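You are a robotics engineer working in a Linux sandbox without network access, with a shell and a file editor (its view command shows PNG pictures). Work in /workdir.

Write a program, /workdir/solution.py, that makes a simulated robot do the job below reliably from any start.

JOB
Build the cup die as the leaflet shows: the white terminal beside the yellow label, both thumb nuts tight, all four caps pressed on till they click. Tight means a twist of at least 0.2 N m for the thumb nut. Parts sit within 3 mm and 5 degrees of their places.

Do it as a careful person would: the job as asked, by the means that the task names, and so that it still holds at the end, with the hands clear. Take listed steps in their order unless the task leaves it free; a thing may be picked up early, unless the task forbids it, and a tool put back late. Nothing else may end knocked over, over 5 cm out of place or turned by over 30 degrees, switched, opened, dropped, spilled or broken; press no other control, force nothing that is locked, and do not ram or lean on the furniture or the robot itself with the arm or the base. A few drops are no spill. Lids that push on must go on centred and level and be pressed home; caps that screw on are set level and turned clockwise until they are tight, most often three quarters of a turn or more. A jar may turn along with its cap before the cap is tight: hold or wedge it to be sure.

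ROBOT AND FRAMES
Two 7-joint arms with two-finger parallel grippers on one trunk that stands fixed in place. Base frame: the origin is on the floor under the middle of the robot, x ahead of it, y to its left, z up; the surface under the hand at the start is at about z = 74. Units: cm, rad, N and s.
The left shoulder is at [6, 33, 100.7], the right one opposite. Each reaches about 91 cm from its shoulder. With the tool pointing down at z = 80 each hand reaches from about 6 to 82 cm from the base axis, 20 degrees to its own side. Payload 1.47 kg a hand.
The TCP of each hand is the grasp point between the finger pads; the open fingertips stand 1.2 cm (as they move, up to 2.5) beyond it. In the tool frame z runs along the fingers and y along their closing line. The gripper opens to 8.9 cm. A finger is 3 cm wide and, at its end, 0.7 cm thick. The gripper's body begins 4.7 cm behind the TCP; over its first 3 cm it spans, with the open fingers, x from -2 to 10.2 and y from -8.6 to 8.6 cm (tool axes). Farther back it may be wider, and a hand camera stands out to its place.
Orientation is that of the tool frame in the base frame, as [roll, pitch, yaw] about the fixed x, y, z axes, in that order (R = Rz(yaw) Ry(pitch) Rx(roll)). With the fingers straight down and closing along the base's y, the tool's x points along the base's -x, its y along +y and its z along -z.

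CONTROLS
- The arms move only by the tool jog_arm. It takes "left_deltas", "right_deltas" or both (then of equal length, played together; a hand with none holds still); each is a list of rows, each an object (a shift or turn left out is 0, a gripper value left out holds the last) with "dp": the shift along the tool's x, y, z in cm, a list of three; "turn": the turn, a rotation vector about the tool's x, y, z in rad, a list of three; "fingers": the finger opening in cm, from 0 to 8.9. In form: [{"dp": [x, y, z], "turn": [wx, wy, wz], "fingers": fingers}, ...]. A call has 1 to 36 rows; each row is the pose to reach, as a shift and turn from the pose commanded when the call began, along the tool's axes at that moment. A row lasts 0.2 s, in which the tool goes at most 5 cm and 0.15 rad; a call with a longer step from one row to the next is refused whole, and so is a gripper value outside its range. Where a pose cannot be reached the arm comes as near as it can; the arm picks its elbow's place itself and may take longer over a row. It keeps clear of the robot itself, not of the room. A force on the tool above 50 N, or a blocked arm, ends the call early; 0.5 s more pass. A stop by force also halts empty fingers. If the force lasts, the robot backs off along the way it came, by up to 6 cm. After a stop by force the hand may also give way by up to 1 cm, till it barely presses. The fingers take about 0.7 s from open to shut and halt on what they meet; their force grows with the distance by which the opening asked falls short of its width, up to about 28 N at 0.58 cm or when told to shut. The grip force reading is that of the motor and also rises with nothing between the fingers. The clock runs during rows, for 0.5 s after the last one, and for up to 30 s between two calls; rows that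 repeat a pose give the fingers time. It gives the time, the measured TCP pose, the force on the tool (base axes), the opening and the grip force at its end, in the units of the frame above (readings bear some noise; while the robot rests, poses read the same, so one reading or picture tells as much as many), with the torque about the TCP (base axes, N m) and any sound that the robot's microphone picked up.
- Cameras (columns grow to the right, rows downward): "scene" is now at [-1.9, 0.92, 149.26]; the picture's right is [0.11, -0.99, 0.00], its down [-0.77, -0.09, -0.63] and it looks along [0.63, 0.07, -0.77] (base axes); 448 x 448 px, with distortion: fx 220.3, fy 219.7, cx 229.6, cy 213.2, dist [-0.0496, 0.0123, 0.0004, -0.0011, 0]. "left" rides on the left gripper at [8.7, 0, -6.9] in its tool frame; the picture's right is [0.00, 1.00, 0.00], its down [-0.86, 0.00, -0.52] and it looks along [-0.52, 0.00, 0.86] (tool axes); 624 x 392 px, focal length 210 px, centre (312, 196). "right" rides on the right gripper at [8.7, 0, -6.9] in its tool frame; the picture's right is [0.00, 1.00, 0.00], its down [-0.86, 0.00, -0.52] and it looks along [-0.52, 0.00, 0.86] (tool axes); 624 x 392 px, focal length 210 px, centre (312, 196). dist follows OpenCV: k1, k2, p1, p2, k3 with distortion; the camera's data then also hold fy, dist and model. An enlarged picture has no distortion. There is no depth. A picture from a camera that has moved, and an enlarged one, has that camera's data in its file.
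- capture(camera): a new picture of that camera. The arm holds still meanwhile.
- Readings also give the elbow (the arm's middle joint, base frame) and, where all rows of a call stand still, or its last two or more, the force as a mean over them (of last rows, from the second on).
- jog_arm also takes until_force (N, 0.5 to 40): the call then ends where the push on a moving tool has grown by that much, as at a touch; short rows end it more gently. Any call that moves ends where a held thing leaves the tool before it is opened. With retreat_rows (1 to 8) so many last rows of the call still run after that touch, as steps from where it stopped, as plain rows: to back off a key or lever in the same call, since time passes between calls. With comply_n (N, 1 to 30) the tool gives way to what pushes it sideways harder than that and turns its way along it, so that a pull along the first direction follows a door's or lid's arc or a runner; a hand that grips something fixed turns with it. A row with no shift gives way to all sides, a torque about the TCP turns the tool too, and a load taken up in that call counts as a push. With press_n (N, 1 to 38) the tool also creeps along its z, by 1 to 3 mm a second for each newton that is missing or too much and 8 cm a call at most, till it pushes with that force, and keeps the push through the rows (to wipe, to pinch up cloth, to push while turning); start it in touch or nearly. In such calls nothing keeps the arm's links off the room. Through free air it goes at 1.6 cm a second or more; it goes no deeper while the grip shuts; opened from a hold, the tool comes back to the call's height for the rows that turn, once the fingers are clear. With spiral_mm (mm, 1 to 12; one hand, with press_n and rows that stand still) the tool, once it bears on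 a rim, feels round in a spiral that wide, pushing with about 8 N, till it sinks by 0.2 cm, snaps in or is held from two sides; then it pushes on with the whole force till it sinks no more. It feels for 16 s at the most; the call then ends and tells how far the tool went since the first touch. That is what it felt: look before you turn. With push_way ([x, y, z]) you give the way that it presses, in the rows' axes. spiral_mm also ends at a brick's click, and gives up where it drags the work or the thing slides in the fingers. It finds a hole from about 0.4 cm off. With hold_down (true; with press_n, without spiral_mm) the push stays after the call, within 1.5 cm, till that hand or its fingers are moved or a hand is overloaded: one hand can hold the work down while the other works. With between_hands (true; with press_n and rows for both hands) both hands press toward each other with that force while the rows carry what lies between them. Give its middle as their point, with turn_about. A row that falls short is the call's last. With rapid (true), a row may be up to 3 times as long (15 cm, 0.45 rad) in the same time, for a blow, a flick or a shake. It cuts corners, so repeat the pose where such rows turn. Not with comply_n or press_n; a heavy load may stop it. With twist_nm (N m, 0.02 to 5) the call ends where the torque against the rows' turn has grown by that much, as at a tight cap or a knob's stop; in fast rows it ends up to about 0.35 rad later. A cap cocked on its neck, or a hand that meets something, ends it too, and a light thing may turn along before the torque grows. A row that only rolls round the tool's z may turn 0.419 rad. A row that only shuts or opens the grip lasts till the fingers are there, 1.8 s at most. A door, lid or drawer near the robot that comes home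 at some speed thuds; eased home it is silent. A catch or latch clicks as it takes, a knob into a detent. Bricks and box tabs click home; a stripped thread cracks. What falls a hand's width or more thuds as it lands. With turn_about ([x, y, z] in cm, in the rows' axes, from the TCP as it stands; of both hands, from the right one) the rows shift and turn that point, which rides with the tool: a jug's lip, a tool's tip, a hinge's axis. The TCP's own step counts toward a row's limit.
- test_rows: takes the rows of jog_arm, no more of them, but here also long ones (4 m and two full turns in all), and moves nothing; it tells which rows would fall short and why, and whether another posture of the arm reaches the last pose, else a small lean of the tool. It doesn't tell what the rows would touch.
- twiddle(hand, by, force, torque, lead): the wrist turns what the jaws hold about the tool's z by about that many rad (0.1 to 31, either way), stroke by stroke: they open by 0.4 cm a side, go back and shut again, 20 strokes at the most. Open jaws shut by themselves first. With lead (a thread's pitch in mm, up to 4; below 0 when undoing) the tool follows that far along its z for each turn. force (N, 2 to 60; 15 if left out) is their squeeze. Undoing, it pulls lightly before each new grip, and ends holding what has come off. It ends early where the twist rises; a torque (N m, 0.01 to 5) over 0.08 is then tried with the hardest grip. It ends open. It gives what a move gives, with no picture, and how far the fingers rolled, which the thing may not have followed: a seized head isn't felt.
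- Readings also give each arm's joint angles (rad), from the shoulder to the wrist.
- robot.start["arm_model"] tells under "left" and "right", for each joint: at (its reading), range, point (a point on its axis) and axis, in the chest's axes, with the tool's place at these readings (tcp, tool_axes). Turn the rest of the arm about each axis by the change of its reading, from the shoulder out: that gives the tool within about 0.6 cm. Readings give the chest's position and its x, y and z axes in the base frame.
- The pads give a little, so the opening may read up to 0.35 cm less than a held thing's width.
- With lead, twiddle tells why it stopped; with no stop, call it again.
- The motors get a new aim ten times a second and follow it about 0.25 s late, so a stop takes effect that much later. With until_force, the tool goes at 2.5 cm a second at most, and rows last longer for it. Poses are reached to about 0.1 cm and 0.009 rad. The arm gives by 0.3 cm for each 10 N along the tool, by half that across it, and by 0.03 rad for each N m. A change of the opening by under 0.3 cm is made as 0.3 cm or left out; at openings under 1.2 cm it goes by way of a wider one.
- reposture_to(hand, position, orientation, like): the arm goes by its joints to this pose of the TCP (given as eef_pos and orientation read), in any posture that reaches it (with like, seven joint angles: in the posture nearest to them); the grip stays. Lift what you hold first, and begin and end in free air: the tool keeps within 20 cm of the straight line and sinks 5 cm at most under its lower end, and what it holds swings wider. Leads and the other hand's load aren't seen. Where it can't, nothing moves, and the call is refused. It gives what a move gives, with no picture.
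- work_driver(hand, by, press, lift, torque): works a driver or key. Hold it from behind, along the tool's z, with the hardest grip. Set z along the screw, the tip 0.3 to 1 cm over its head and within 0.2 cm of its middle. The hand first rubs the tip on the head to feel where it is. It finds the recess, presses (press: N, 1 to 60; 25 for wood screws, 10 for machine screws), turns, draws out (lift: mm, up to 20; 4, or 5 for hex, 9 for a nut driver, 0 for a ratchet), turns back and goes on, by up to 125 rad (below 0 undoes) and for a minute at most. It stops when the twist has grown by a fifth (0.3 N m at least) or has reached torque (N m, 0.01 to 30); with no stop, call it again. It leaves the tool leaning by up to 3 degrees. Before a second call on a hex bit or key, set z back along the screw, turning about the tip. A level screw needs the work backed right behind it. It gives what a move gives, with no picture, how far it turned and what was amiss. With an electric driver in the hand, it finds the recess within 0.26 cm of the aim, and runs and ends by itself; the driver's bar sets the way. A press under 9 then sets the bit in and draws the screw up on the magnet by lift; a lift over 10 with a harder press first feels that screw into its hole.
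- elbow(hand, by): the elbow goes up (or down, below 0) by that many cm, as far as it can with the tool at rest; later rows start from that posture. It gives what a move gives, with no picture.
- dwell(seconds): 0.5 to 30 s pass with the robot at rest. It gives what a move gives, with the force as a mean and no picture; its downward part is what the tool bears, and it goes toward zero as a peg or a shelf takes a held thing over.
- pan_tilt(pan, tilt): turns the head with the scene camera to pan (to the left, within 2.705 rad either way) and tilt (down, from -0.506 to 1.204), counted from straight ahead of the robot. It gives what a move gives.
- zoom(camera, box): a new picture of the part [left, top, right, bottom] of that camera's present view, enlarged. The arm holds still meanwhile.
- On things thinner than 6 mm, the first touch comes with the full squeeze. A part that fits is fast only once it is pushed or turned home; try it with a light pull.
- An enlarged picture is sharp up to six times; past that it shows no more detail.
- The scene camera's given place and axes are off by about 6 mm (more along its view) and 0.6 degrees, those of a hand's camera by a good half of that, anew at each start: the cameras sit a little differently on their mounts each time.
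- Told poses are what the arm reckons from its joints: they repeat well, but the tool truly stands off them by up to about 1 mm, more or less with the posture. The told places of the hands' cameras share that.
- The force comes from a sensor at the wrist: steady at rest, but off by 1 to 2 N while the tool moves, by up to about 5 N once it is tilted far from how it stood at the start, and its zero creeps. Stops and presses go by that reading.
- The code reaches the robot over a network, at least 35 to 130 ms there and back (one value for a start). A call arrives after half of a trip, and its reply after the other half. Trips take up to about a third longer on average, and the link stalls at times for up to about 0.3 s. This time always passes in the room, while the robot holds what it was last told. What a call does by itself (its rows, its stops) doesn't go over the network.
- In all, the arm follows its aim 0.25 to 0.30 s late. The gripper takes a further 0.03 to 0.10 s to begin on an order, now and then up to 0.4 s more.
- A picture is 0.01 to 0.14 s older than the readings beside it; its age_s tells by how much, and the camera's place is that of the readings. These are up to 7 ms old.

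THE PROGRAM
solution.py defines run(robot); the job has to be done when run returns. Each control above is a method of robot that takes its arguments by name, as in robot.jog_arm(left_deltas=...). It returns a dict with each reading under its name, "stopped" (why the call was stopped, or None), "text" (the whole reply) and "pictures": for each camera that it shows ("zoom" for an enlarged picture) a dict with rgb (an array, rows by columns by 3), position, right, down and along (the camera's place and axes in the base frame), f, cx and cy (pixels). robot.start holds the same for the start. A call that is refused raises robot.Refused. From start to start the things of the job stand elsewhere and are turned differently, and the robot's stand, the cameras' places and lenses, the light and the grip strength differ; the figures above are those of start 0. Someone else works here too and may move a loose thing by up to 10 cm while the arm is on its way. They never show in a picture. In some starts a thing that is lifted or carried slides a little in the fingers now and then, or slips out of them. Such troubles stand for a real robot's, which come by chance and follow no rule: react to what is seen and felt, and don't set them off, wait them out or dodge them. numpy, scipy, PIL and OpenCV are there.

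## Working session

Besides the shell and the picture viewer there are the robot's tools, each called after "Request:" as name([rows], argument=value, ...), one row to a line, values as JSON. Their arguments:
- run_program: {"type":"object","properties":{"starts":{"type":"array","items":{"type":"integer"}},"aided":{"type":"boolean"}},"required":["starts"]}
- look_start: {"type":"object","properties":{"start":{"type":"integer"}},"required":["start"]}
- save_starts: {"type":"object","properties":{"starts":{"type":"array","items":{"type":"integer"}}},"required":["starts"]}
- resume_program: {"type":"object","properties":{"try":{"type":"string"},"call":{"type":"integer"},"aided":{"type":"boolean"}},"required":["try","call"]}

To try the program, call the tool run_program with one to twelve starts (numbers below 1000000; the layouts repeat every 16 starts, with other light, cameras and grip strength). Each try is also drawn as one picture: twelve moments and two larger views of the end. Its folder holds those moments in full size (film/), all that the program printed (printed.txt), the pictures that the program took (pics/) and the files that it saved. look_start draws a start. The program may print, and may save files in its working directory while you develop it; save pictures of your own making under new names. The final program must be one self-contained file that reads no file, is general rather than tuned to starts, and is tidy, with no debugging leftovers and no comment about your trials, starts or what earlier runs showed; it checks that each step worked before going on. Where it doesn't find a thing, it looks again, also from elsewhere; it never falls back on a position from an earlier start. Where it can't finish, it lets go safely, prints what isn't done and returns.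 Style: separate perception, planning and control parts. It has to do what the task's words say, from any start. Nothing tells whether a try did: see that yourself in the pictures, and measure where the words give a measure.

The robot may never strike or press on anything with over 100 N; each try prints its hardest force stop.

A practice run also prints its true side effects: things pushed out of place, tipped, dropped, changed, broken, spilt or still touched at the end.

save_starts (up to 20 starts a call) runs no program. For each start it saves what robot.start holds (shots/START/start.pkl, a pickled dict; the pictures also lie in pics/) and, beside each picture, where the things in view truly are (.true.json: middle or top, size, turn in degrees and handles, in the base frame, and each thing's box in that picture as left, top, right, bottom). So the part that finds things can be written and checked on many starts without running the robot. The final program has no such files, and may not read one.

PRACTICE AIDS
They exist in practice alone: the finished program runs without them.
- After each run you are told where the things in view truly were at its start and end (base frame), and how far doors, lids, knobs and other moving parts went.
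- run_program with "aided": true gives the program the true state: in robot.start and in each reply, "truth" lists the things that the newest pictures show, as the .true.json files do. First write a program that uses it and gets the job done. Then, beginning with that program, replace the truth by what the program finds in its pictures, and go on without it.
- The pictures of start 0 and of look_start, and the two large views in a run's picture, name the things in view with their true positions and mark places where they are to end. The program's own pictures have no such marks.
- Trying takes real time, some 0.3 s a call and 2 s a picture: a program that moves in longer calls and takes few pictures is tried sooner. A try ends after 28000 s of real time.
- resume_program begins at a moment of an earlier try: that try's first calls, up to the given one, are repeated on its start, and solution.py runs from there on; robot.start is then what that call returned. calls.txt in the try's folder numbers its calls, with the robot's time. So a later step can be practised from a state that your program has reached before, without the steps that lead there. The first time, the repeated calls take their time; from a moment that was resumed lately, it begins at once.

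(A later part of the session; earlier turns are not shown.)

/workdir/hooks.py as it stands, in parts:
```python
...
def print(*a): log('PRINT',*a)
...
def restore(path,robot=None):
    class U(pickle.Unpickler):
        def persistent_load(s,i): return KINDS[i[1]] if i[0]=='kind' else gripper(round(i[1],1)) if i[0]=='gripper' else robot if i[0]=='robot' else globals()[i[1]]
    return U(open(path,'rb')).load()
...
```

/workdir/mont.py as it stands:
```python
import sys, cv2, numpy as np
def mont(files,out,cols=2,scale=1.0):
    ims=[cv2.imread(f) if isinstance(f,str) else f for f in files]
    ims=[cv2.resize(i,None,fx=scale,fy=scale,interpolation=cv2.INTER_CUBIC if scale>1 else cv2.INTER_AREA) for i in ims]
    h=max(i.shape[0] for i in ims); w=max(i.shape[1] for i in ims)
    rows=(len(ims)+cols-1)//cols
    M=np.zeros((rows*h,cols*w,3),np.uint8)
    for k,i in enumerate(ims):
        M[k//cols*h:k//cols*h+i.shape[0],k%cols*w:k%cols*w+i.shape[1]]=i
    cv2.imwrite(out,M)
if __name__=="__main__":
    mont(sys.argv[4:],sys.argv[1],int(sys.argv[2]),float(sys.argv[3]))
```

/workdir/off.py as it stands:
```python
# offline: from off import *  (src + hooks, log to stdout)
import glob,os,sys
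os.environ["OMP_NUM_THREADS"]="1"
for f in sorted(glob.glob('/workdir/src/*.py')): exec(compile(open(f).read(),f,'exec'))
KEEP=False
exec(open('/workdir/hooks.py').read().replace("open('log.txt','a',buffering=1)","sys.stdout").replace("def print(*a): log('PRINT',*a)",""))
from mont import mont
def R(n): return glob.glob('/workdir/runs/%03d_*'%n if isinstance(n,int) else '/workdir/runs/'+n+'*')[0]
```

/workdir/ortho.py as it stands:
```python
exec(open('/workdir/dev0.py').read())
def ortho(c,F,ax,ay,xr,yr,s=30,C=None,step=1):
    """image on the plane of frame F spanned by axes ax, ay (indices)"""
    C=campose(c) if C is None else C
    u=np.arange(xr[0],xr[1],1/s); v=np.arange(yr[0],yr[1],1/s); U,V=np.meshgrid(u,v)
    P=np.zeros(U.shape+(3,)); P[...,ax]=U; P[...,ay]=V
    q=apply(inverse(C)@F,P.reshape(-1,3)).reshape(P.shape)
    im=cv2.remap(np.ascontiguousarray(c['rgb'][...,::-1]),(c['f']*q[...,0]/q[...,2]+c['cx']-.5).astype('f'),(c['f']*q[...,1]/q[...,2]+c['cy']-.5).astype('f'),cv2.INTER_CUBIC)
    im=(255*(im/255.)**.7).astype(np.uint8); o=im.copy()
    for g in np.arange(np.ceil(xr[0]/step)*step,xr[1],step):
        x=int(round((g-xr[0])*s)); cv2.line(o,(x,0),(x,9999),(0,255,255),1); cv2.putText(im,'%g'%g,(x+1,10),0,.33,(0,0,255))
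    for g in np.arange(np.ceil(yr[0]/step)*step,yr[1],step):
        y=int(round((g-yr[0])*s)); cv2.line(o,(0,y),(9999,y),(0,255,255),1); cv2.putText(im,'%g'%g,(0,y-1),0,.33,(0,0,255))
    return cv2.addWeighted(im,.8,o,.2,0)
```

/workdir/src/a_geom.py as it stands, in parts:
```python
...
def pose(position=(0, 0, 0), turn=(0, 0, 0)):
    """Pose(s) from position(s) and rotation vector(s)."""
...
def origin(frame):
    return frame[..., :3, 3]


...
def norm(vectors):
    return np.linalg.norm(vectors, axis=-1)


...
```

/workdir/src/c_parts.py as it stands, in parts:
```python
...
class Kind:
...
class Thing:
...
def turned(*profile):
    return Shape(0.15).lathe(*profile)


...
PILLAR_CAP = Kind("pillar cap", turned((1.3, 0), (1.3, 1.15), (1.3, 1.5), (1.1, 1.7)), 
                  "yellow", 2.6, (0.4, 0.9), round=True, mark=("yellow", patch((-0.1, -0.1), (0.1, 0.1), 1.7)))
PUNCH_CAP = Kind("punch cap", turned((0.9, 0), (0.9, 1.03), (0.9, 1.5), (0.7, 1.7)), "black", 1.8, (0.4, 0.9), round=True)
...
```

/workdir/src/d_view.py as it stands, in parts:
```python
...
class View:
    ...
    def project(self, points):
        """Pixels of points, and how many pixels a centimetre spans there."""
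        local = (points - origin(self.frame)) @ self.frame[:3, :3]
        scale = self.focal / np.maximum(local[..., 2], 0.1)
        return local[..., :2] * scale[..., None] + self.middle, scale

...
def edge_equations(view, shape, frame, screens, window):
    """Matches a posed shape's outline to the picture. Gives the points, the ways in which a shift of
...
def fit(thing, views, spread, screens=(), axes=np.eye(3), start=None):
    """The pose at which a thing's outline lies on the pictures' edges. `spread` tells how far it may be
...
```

View /workdir/v/a.png

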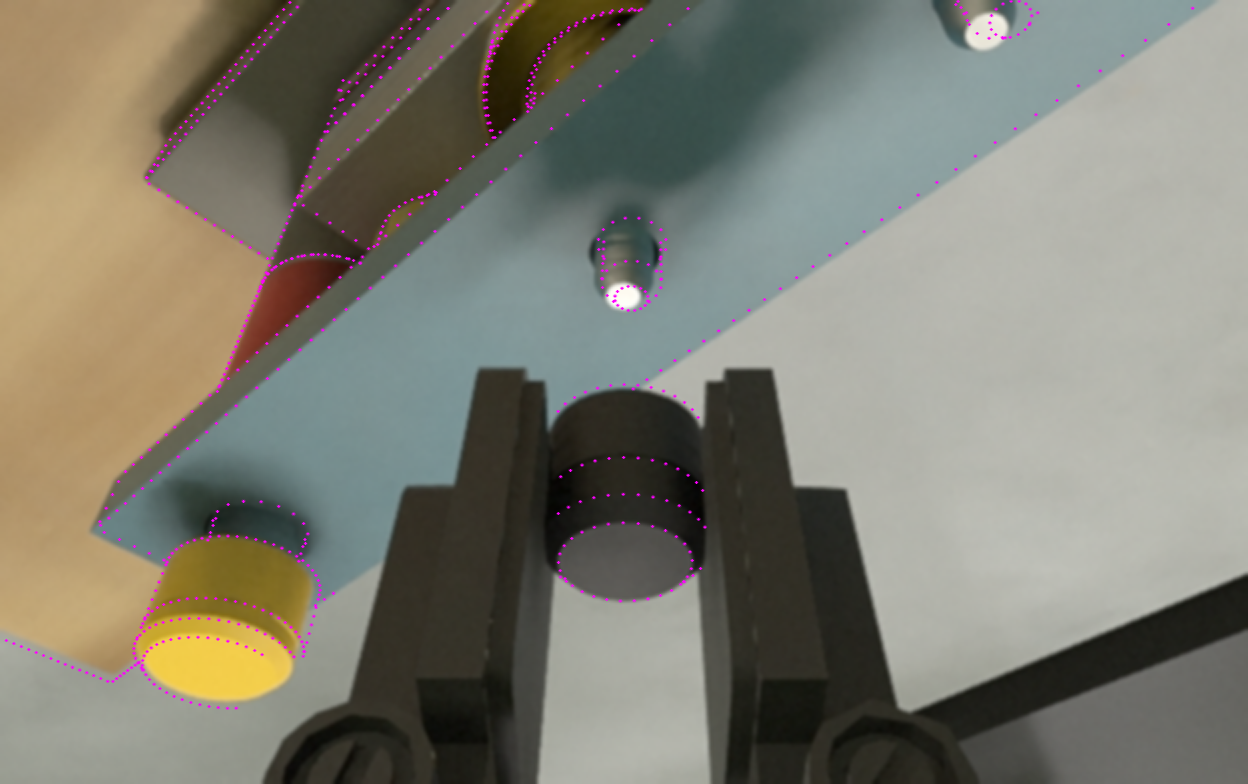

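```bash
cd /workdir; cat > t1.py <<'E'
from off import *
ims=[]
for n in (388,392,421,425,454,458,488,492):
    d=restore(R(19)+'/o/%d.pkl'%n); job,view,h=d['job'],d['view'],d['hand']; W=job.world
    kind=PILLAR_CAP if n<450 else PUNCH_CAP
    t=min([t for t in W.things if t.kind is kind],key=lambda t:norm(t.centre-origin(h.tool)))
    if h.held: t.pose=h.tool@h.hold
    px,sc=view.project(t.centre); r=int(1.9*sc)
    im=(255*(view.rgb[...,::-1]/255)**.6).astype('u1')
    M=np.array([[r/160,0,px[0]-r],[0,r/160,px[1]-r]])
    ims.append(cv2.warpAffine(im,M,(320,320),flags=cv2.INTER_CUBIC|cv2.WARP_INVERSE_MAP))
cv2.imwrite('v/a.png',np.vstack([np.hstack(ims[:4]),np.hstack(ims[4:])]))
E
python t1.py; sed -n 1,60p dims.py
```

```text
exec(open('/workdir/ortho.py').read()); exec(open('/workdir/src/b_shape.py').read())
from mont import mont
class V:
    def __init__(s,z,src='cam'):
        s.z=z; s.im=cv2.GaussianBlur(z['rgb'].astype('f'),(0,0),0.8); s.f=z['f']; s.c=np.array([z['cx'],z['cy']])-.5
        s.C=campose(z) if src=='cam' else z['tool']@MOUNT; s.hand=z['hand']
        g=Shape(9); w=z['width']/2; tip=-3+np.sqrt(30.25-(w-.9)**2)
        for sg in(-1,1): g.box((-1.9,sg*(w-.3),-7),(1.9,sg*(w+1.9),tip+.4)); g.box((-1.9,sg*w,-8),(1.9,sg*9,tip-3.6))
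        g.box((-3,-6,-12),(3.3,6,-4.3)); s.g=g
    def px(s,c): return s.f*c[...,:2]/c[...,2:]+s.c
    def match(s,uv,n,w):
        k=np.arange(-int(w)-2,int(w)+3); t=np.c_[-n[:,1],n[:,0]]; prof=0
        for o in(-1.5,0,1.5):
            m=(uv[:,None]+k[None,:,None]*n[:,None]+o*t[:,None]).astype('f'); prof=prof+cv2.remap(s.im,m,None,cv2.INTER_LINEAR,borderMode=cv2.BORDER_REPLICATE)/3
        g=norm(prof[:,2:]-prof[:,:-2]); a,b,c=g[:,:-2],g[:,1:-1],g[:,2:]; kk=k[2:-2]
        sc=np.where((b>=a)&(b>c)&(b>6),np.minimum(b,30)*np.exp(-.5*(kk/(.6*w))**2),0); j=sc.argmax(1); i=np.arange(len(j))
        return kk[j]+.5*(a[i,j]-c[i,j])/np.minimum(a[i,j]-2*b[i,j]+c[i,j],-1e-6), sc[i,j]>0
def draw(v,shape,T,C):
    P,Tn,ok=shape.outline(origin(inverse(T)@C)[None]); uv=v.px(apply(inverse(C)@T,P[0][ok[0]]))
    im=cv2.resize(v.z['rgb'][...,::-1],None,fx=1.5,fy=1.5,interpolation=cv2.INTER_CUBIC)
    for u in uv: cv2.circle(im,tuple(int(x) for x in ((u+.5)*1.5-.5)*16),12,(255,0,255),-1,cv2.LINE_AA,4)
    return im
def bundle(fn,d0,T,views,K,psig,ksig=1e-6,dsig=.1,vsig=1e-6,wins=(.4,.3,.2,.12,.08,.05,.04,.03,.03)):
    names=list(d0); nd=len(names); nv=len(views)
    sig=np.r_[psig,np.ones(6)*ksig,[dsig]*nd,np.tile(np.array([1,1,1,.02,.02,.02])*vsig,nv)]; x=np.zeros(len(sig))
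    def cam(x,j): o=x[12+nd+6*j:][:6]; return views[j].C@K@pose(x[6:9],x[9:12])@pose(o[:3],o[3:])
    def sh(x):
        s0=fn(**d0); cnt=[]; f=s0._shares
        return fn(**{n:d0[n]+x[12+i] for i,n in enumerate(names)})
    for w in wins:
        Tx=lambda x:T@pose(x[:3],x[3:6]); H=np.diag(1/sig**2); gr=-x/sig**2; S=sh(x); rms=[]
        Sd=[sh(x+1e-5*np.eye(len(x))[12+i]) for i in range(nd)]
        for j,v in enumerate(views):
            C=cam(x,j); M=inverse(C)@Tx(x); eye=origin(inverse(M))[None]; P,Tn,ok=S.outline(eye); P,Tn,ok=P[0],Tn[0],ok[0]
            c=apply(M,P); uv=v.px(c); ok&=(uv>6).all(1)&(uv<(617,385)).all(1)&(c[:,2]>1)&~v.g.hides(apply(MOUNT,c),origin(MOUNT))
            if ok.sum()<5: continue
            t=unit(v.px(apply(M,P+.01*Tn))-uv)[ok]; n=np.c_[-t[:,1],t[:,0]]; wp=max(1.6,w*v.f/np.median(c[ok,2]))
            r,f=v.match(uv[ok],n,wp); J=np.zeros((ok.sum(),len(x)))
            for i in list(range(12))+list(range(12+nd+6*j,18+nd+6*j)):
                y=x.copy(); y[i]+=1e-5; J[:,i]=((v.px(apply(inverse(cam(y,j))@Tx(y),P[ok]))-uv[ok])*n).sum(1)/1e-5
            for i in range(nd):
                Pd=Sd[i].outline(eye)[0][0]
                if len(Pd)==len(P): J[:,12+i]=((v.px(apply(M,Pd[ok]))-uv[ok])*n).sum(1)/1e-5
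            W=f/(1+(r/(.35*wp))**2)**2/(wp/2)**2; H+=J.T@(W[:,None]*J); gr+=J.T@(W*r); rms.append((np.median(np.abs(r[f])),f.mean()))
        x+=np.linalg.solve(H,gr)
    print('pose',origin(Tx(x)),np.degrees(turn_of(Tx(x))),'K',x[6:12]); print({n:round(float(d0[n]+x[12+i]),3) for i,n in enumerate(names)}); print('med',np.array(rms).T.round(2))
    if vsig>1e-3: print(x[12+nd:].reshape(-1,6)[:,:3].T.round(2))
    return Tx(x),K@pose(x[6:9],x[9:12]),sh(x),[cam(x,j) for j in range(nv)]
L=pickle.load(open('runs/005_start0/log.pkl','rb'))
Zs=[(i,l[2]['pictures']['zoom']) for i,l in enumerate(L) if l[0]=='zoom']
def near(P,r=.1,src='cam'): return [V(z,src) for i,z in Zs if norm(z['at']-P)<r]
def die(L,Wd,t,sx,sr,sh,sc,st,bx,br,bh,bi,bc,l0,l1,m0,m1):
    s=Shape(.2501).box((-L,-Wd,-t),(L,Wd,0)).rectangle((l0,m0),(l1,m1),0)
    for g in(-1,1):
        s.lathe((sr,0),(sr,st),(sr,sh-sc),(sr-sc,sh),x=g*sx).lathe((br,0),(br,bh),x=g*bx).circle(bi,bh-bc,g*bx,bc).circle(bi+bc,bh,g*bx)
    return s
if __name__=='__main__':
  for src in('cam','tool'):
    vs=near([55,8,78],11,src); vs=[v for v in vs if v.hand=='left' and abs(v.z['at'][0]-55)<.1]
    d=dict(L=15,Wd=4.5,t=1.4,sx=7.9,sr=.4,sh=5.5,sc=.1,st=4,bx=12.5,br=1.6,bh=3,bi=.85,bc=.15,l0=-8.7,l1=.3,m0=-4.35,m1=-3)
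```

View /workdir/v/a.png

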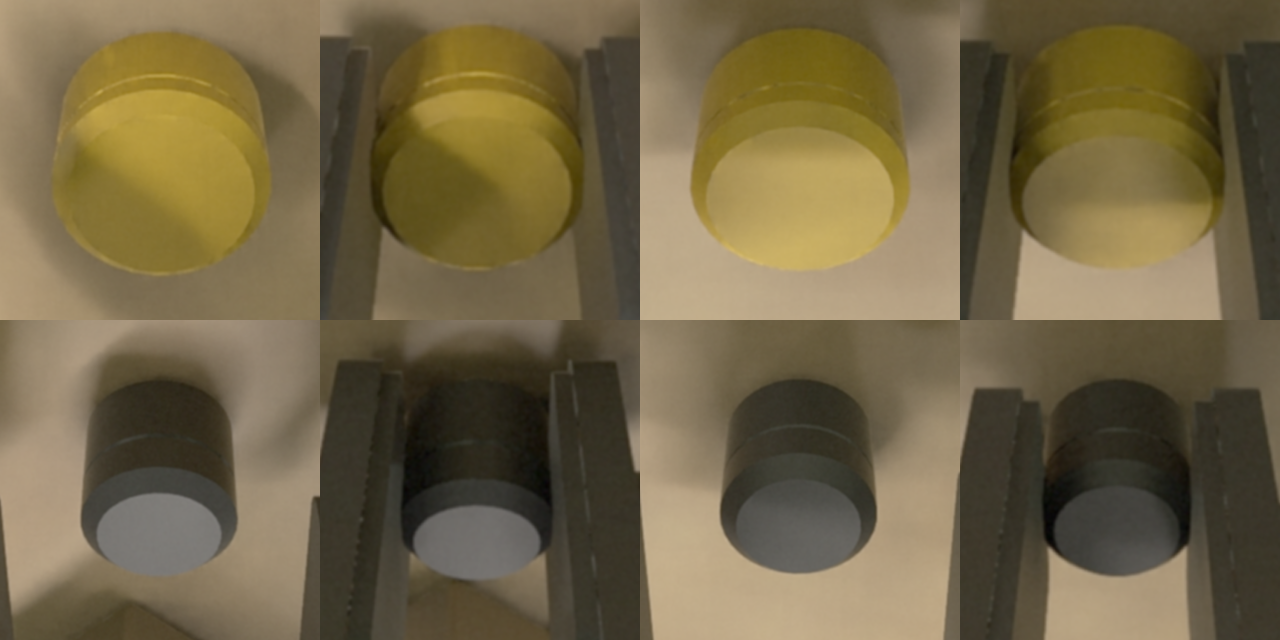

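```bash
cd /workdir; cat > t1.py <<'E'
from off import *
import itertools
def go(kind,ns,rs,seam):
    ds=[]
    for n in ns:
        d=restore(R(19)+'/o/%d.pkl'%n); job,view,h=d['job'],d['view'],d['hand']; W=job.world
        t=min([t for t in W.things if t.kind is kind],key=lambda t:norm(t.centre-origin(h.tool)))
        p=origin(h.tool@h.hold) if h.held else origin(t.pose); ds.append((view,pose((p[0],p[1],75.2))))
    out=[]
    for r,hh,c in itertools.product(rs,(1.55,1.6,1.65,1.7),(.2,)):
        k=Kind('x',turned((r,0),(r,seam),(r,hh-c),(r-c,hh)),'yellow',round=True); sh=[];dz=[]
        for view,T in ds:
            t=Thing(k,T); f=fit(t,[view],(.3,.3,.002,.002,.002,.01)); 
            _,_,s,w=edge_equations(view,k.shape,f,(),.05); sh.append(np.mean((w>0)*np.exp(-(s/.02)**2)))
            t.pose=f; dz.append(origin(fit(t,[view],(.3,.3,.5,.002,.002,.01)))[2]-75.2)
        out.append((np.mean(sh),r,hh,c,np.round(dz,2)))
    for o in sorted(out,key=lambda o:-o[0])[:5]: print(*o)
go(PILLAR_CAP,(386,388,392,419,421,425),(1.2,1.225,1.25,1.275,1.3),1.2)
go(PUNCH_CAP,(452,454,458,486,488,492),(.85,.875,.9,.925),1.0)
E
python t1.py
```

```text
0.8110709805842315 1.25 1.65 0.2 [-0.05 -0.06 -0.09 -0.07 -0.06 -0.04]
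0.7580007006875039 1.25 1.6 0.2 [ 0.02  0.01 -0.    0.    0.01  0.04]
0.6434852212784721 1.25 1.55 0.2 [0.07 0.05 0.04 0.04 0.04 0.07]
0.6422115427230163 1.225 1.7 0.2 [0.18 0.1  0.02 0.1  0.06 0.05]
0.6092656890838732 1.225 1.65 0.2 [0.24 0.17 0.09 0.19 0.13 0.11]
0.8262083304848836 0.9 1.65 0.2 [-0.04 -0.01 -0.02 -0.06 -0.08 -0.08]
0.7168038772341695 0.9 1.6 0.2 [ 0.05  0.06  0.07  0.03 -0.    0.05]
0.6752933280364007 0.9 1.7 0.2 [-0.1  -0.07 -0.07 -0.15 -0.18 -0.22]
0.5743782406763042 0.875 1.65 0.2 [0.28 0.22 0.14 0.3  0.18 0.12]
0.5464532784433039 0.875 1.7 0.2 [ 0.27  0.18  0.1   0.24  0.14 -0.03]
```

```bash
cd /workdir; python - <<'E'
from off import *
d=restore(R(19)+'/o/484.pkl'); print([k for k in d['hand'].reply])
E
grep -h "PRINT verify" runs/01[0-9]*/log.txt | sort -u | awk '{printf "%.2f %s %s %s %s; ",$3,$4,$5,$6,$7}'; echo; grep -h -i "twiddle" runs/01[5-7]*/log.txt | cut -c1-260 | tail -14
```

```text
['stopped', 'text', 'time', 'left_eef_pos', 'left_orientation', 'left_force', 'left_moment', 'left_gripper_width', 'left_finger_force', 'left_joint angles', 'left_elbow', 'right_eef_pos', 'right_orientation', 'right_force', 'right_moment', 'right_gripper_width', 'right_finger_force', 'right_joint angles', 'right_elbow', "right joints allow a turn about the tool's z of", 'chest position', 'chest axes', 'head pan, tilt', 'stops so far']
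0.38 [-0.02 -0.35 0.06] ; 0.76 [ 0.02 -0.16 -0.05]; 0.82 [0.03 0.04 -0.01] ; 0.86 [0.07 -0.13 -0.16] ; 0.87 [0.14 0.12 -0.05] ; 0.87 [0.01 0.03 0.01] ; 0.88 [-0.01 0.07 0.1 ]; 0.89 [-0.05 0.02 -0.07] ; 0.90 [ 0.09 0.04 -0.12]; 0.92 [0.12 -0.14 -0.23] ; 0.92 [0.09 -0.19 -0.45] ; 0.93 [0.02 -0.2 -0.23] ; 0.94 [-0.07 -0.04 -0.01] ; 0.94 [0.06 0.03 -0.27] ; 0.95 [-0.27 -0.15 -0.08] ; 0.96 [0.08 -0.11 -0.12] ; 0.96 [-0.09 0.05 -0.28] ; 0.96 [-0.01 0.03 -0.07] ; 0.96 [-0.01 -0.04 -0.04] ; 0.97 [-0.05 0.04 -0.08] ; 0.97 [0.14 0.02 0.03] ; 0.98 [0.12 -0.06 0.16] ; 0.99 [ 0.1 -0.02 0.29]; 
187 L twiddle by=6.3 lead=1.25 torque=0.3 p[53.47 15.96 84.61] F[0.6 0.6 -0.9] w3.90 | fingers rolled: 6.283 / strokes: 3
189 L twiddle by=6.3 lead=1.25 torque=0.3 p[53.44 15.97 84.48] F[0.5 0.5 -0.8] w3.97 | fingers rolled: 6.283 / strokes: 3
191 L twiddle by=6.3 lead=1.25 torque=0.3 p[53.52 15.92 84.4 ] F[0.2 0.3 -1. ] w3.97 | fingers rolled: 6.283 / strokes: 3
193 L twiddle by=31 lead=1.25 torque=0.3 p[53.47 15.89 84.22] F[0.2 0.4 -0.4] w3.97 j3=0.8 | fingers rolled: 15.708 / strokes: 6
195 L twiddle by=31 lead=1.25 torque=0.3 p[53.5 15.92 84.17] F[0. 0.4 -0.7] w3.97 STOP the twist at the wrist rose to the torque asked for | fingers rolled: 3.194 / strokes: 4
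216 R twiddle by=15.7 lead=1.25 torque=0.3 p[53.49 0.15 84.47] F[-0.7 0.1 -0.7] w4.06 | fingers rolled: 15.708 / strokes: 7
217 R twiddle by=15.7 lead=1.25 torque=0.3 p[53.48 0.26 84.3 ] F[-0.4 -0.1 -1. ] w4.06 | fingers rolled: 15.708 / strokes: 6
218 R twiddle by=15.7 lead=1.25 torque=0.3 p[53.41 0.19 84.12] F[-0.2 -0.2 -1. ] w4.06 STOP the twist at the wrist rose to the torque asked for | fingers rolled: 10.507 / strokes: 8
219 R twiddle by=1.5 lead=1.25 torque=0.3 p[53.48 0.15 84.08] F[-0.4 -0.1 -0.9] w4.03 | fingers rolled: 1.501 / strokes: 2
220 R twiddle by=15.7 lead=1.25 torque=0.3 p[53.52 0.16 84.03] F[-0.4 -0.2 -0.8] w3.97 STOP the twist at the wrist rose to the torque asked for | fingers rolled: 3.176 / strokes: 4
221 R twiddle by=1.5 lead=1.25 torque=0.3 p[53.51 0.07 84.03] F[-0.1 0.2 -0.9] w3.97 | fingers rolled: 1.501 / strokes: 2
222 R twiddle by=15.7 lead=1.25 torque=0.3 p[53.49 0.1 84.03] F[-0.3 0. -1.2] w3.97 STOP the twist at the wrist rose to the torque asked for | fingers rolled: 0.017 / strokes: 2
223 R twiddle by=1.5 lead=1.25 torque=0.3 p[53.47 0.16 84.01] F[-0.2 -0.2 -0.8] w3.97 STOP the twist at the wrist rose to the torque asked for | fingers rolled: 0.017 / strokes: 2
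```

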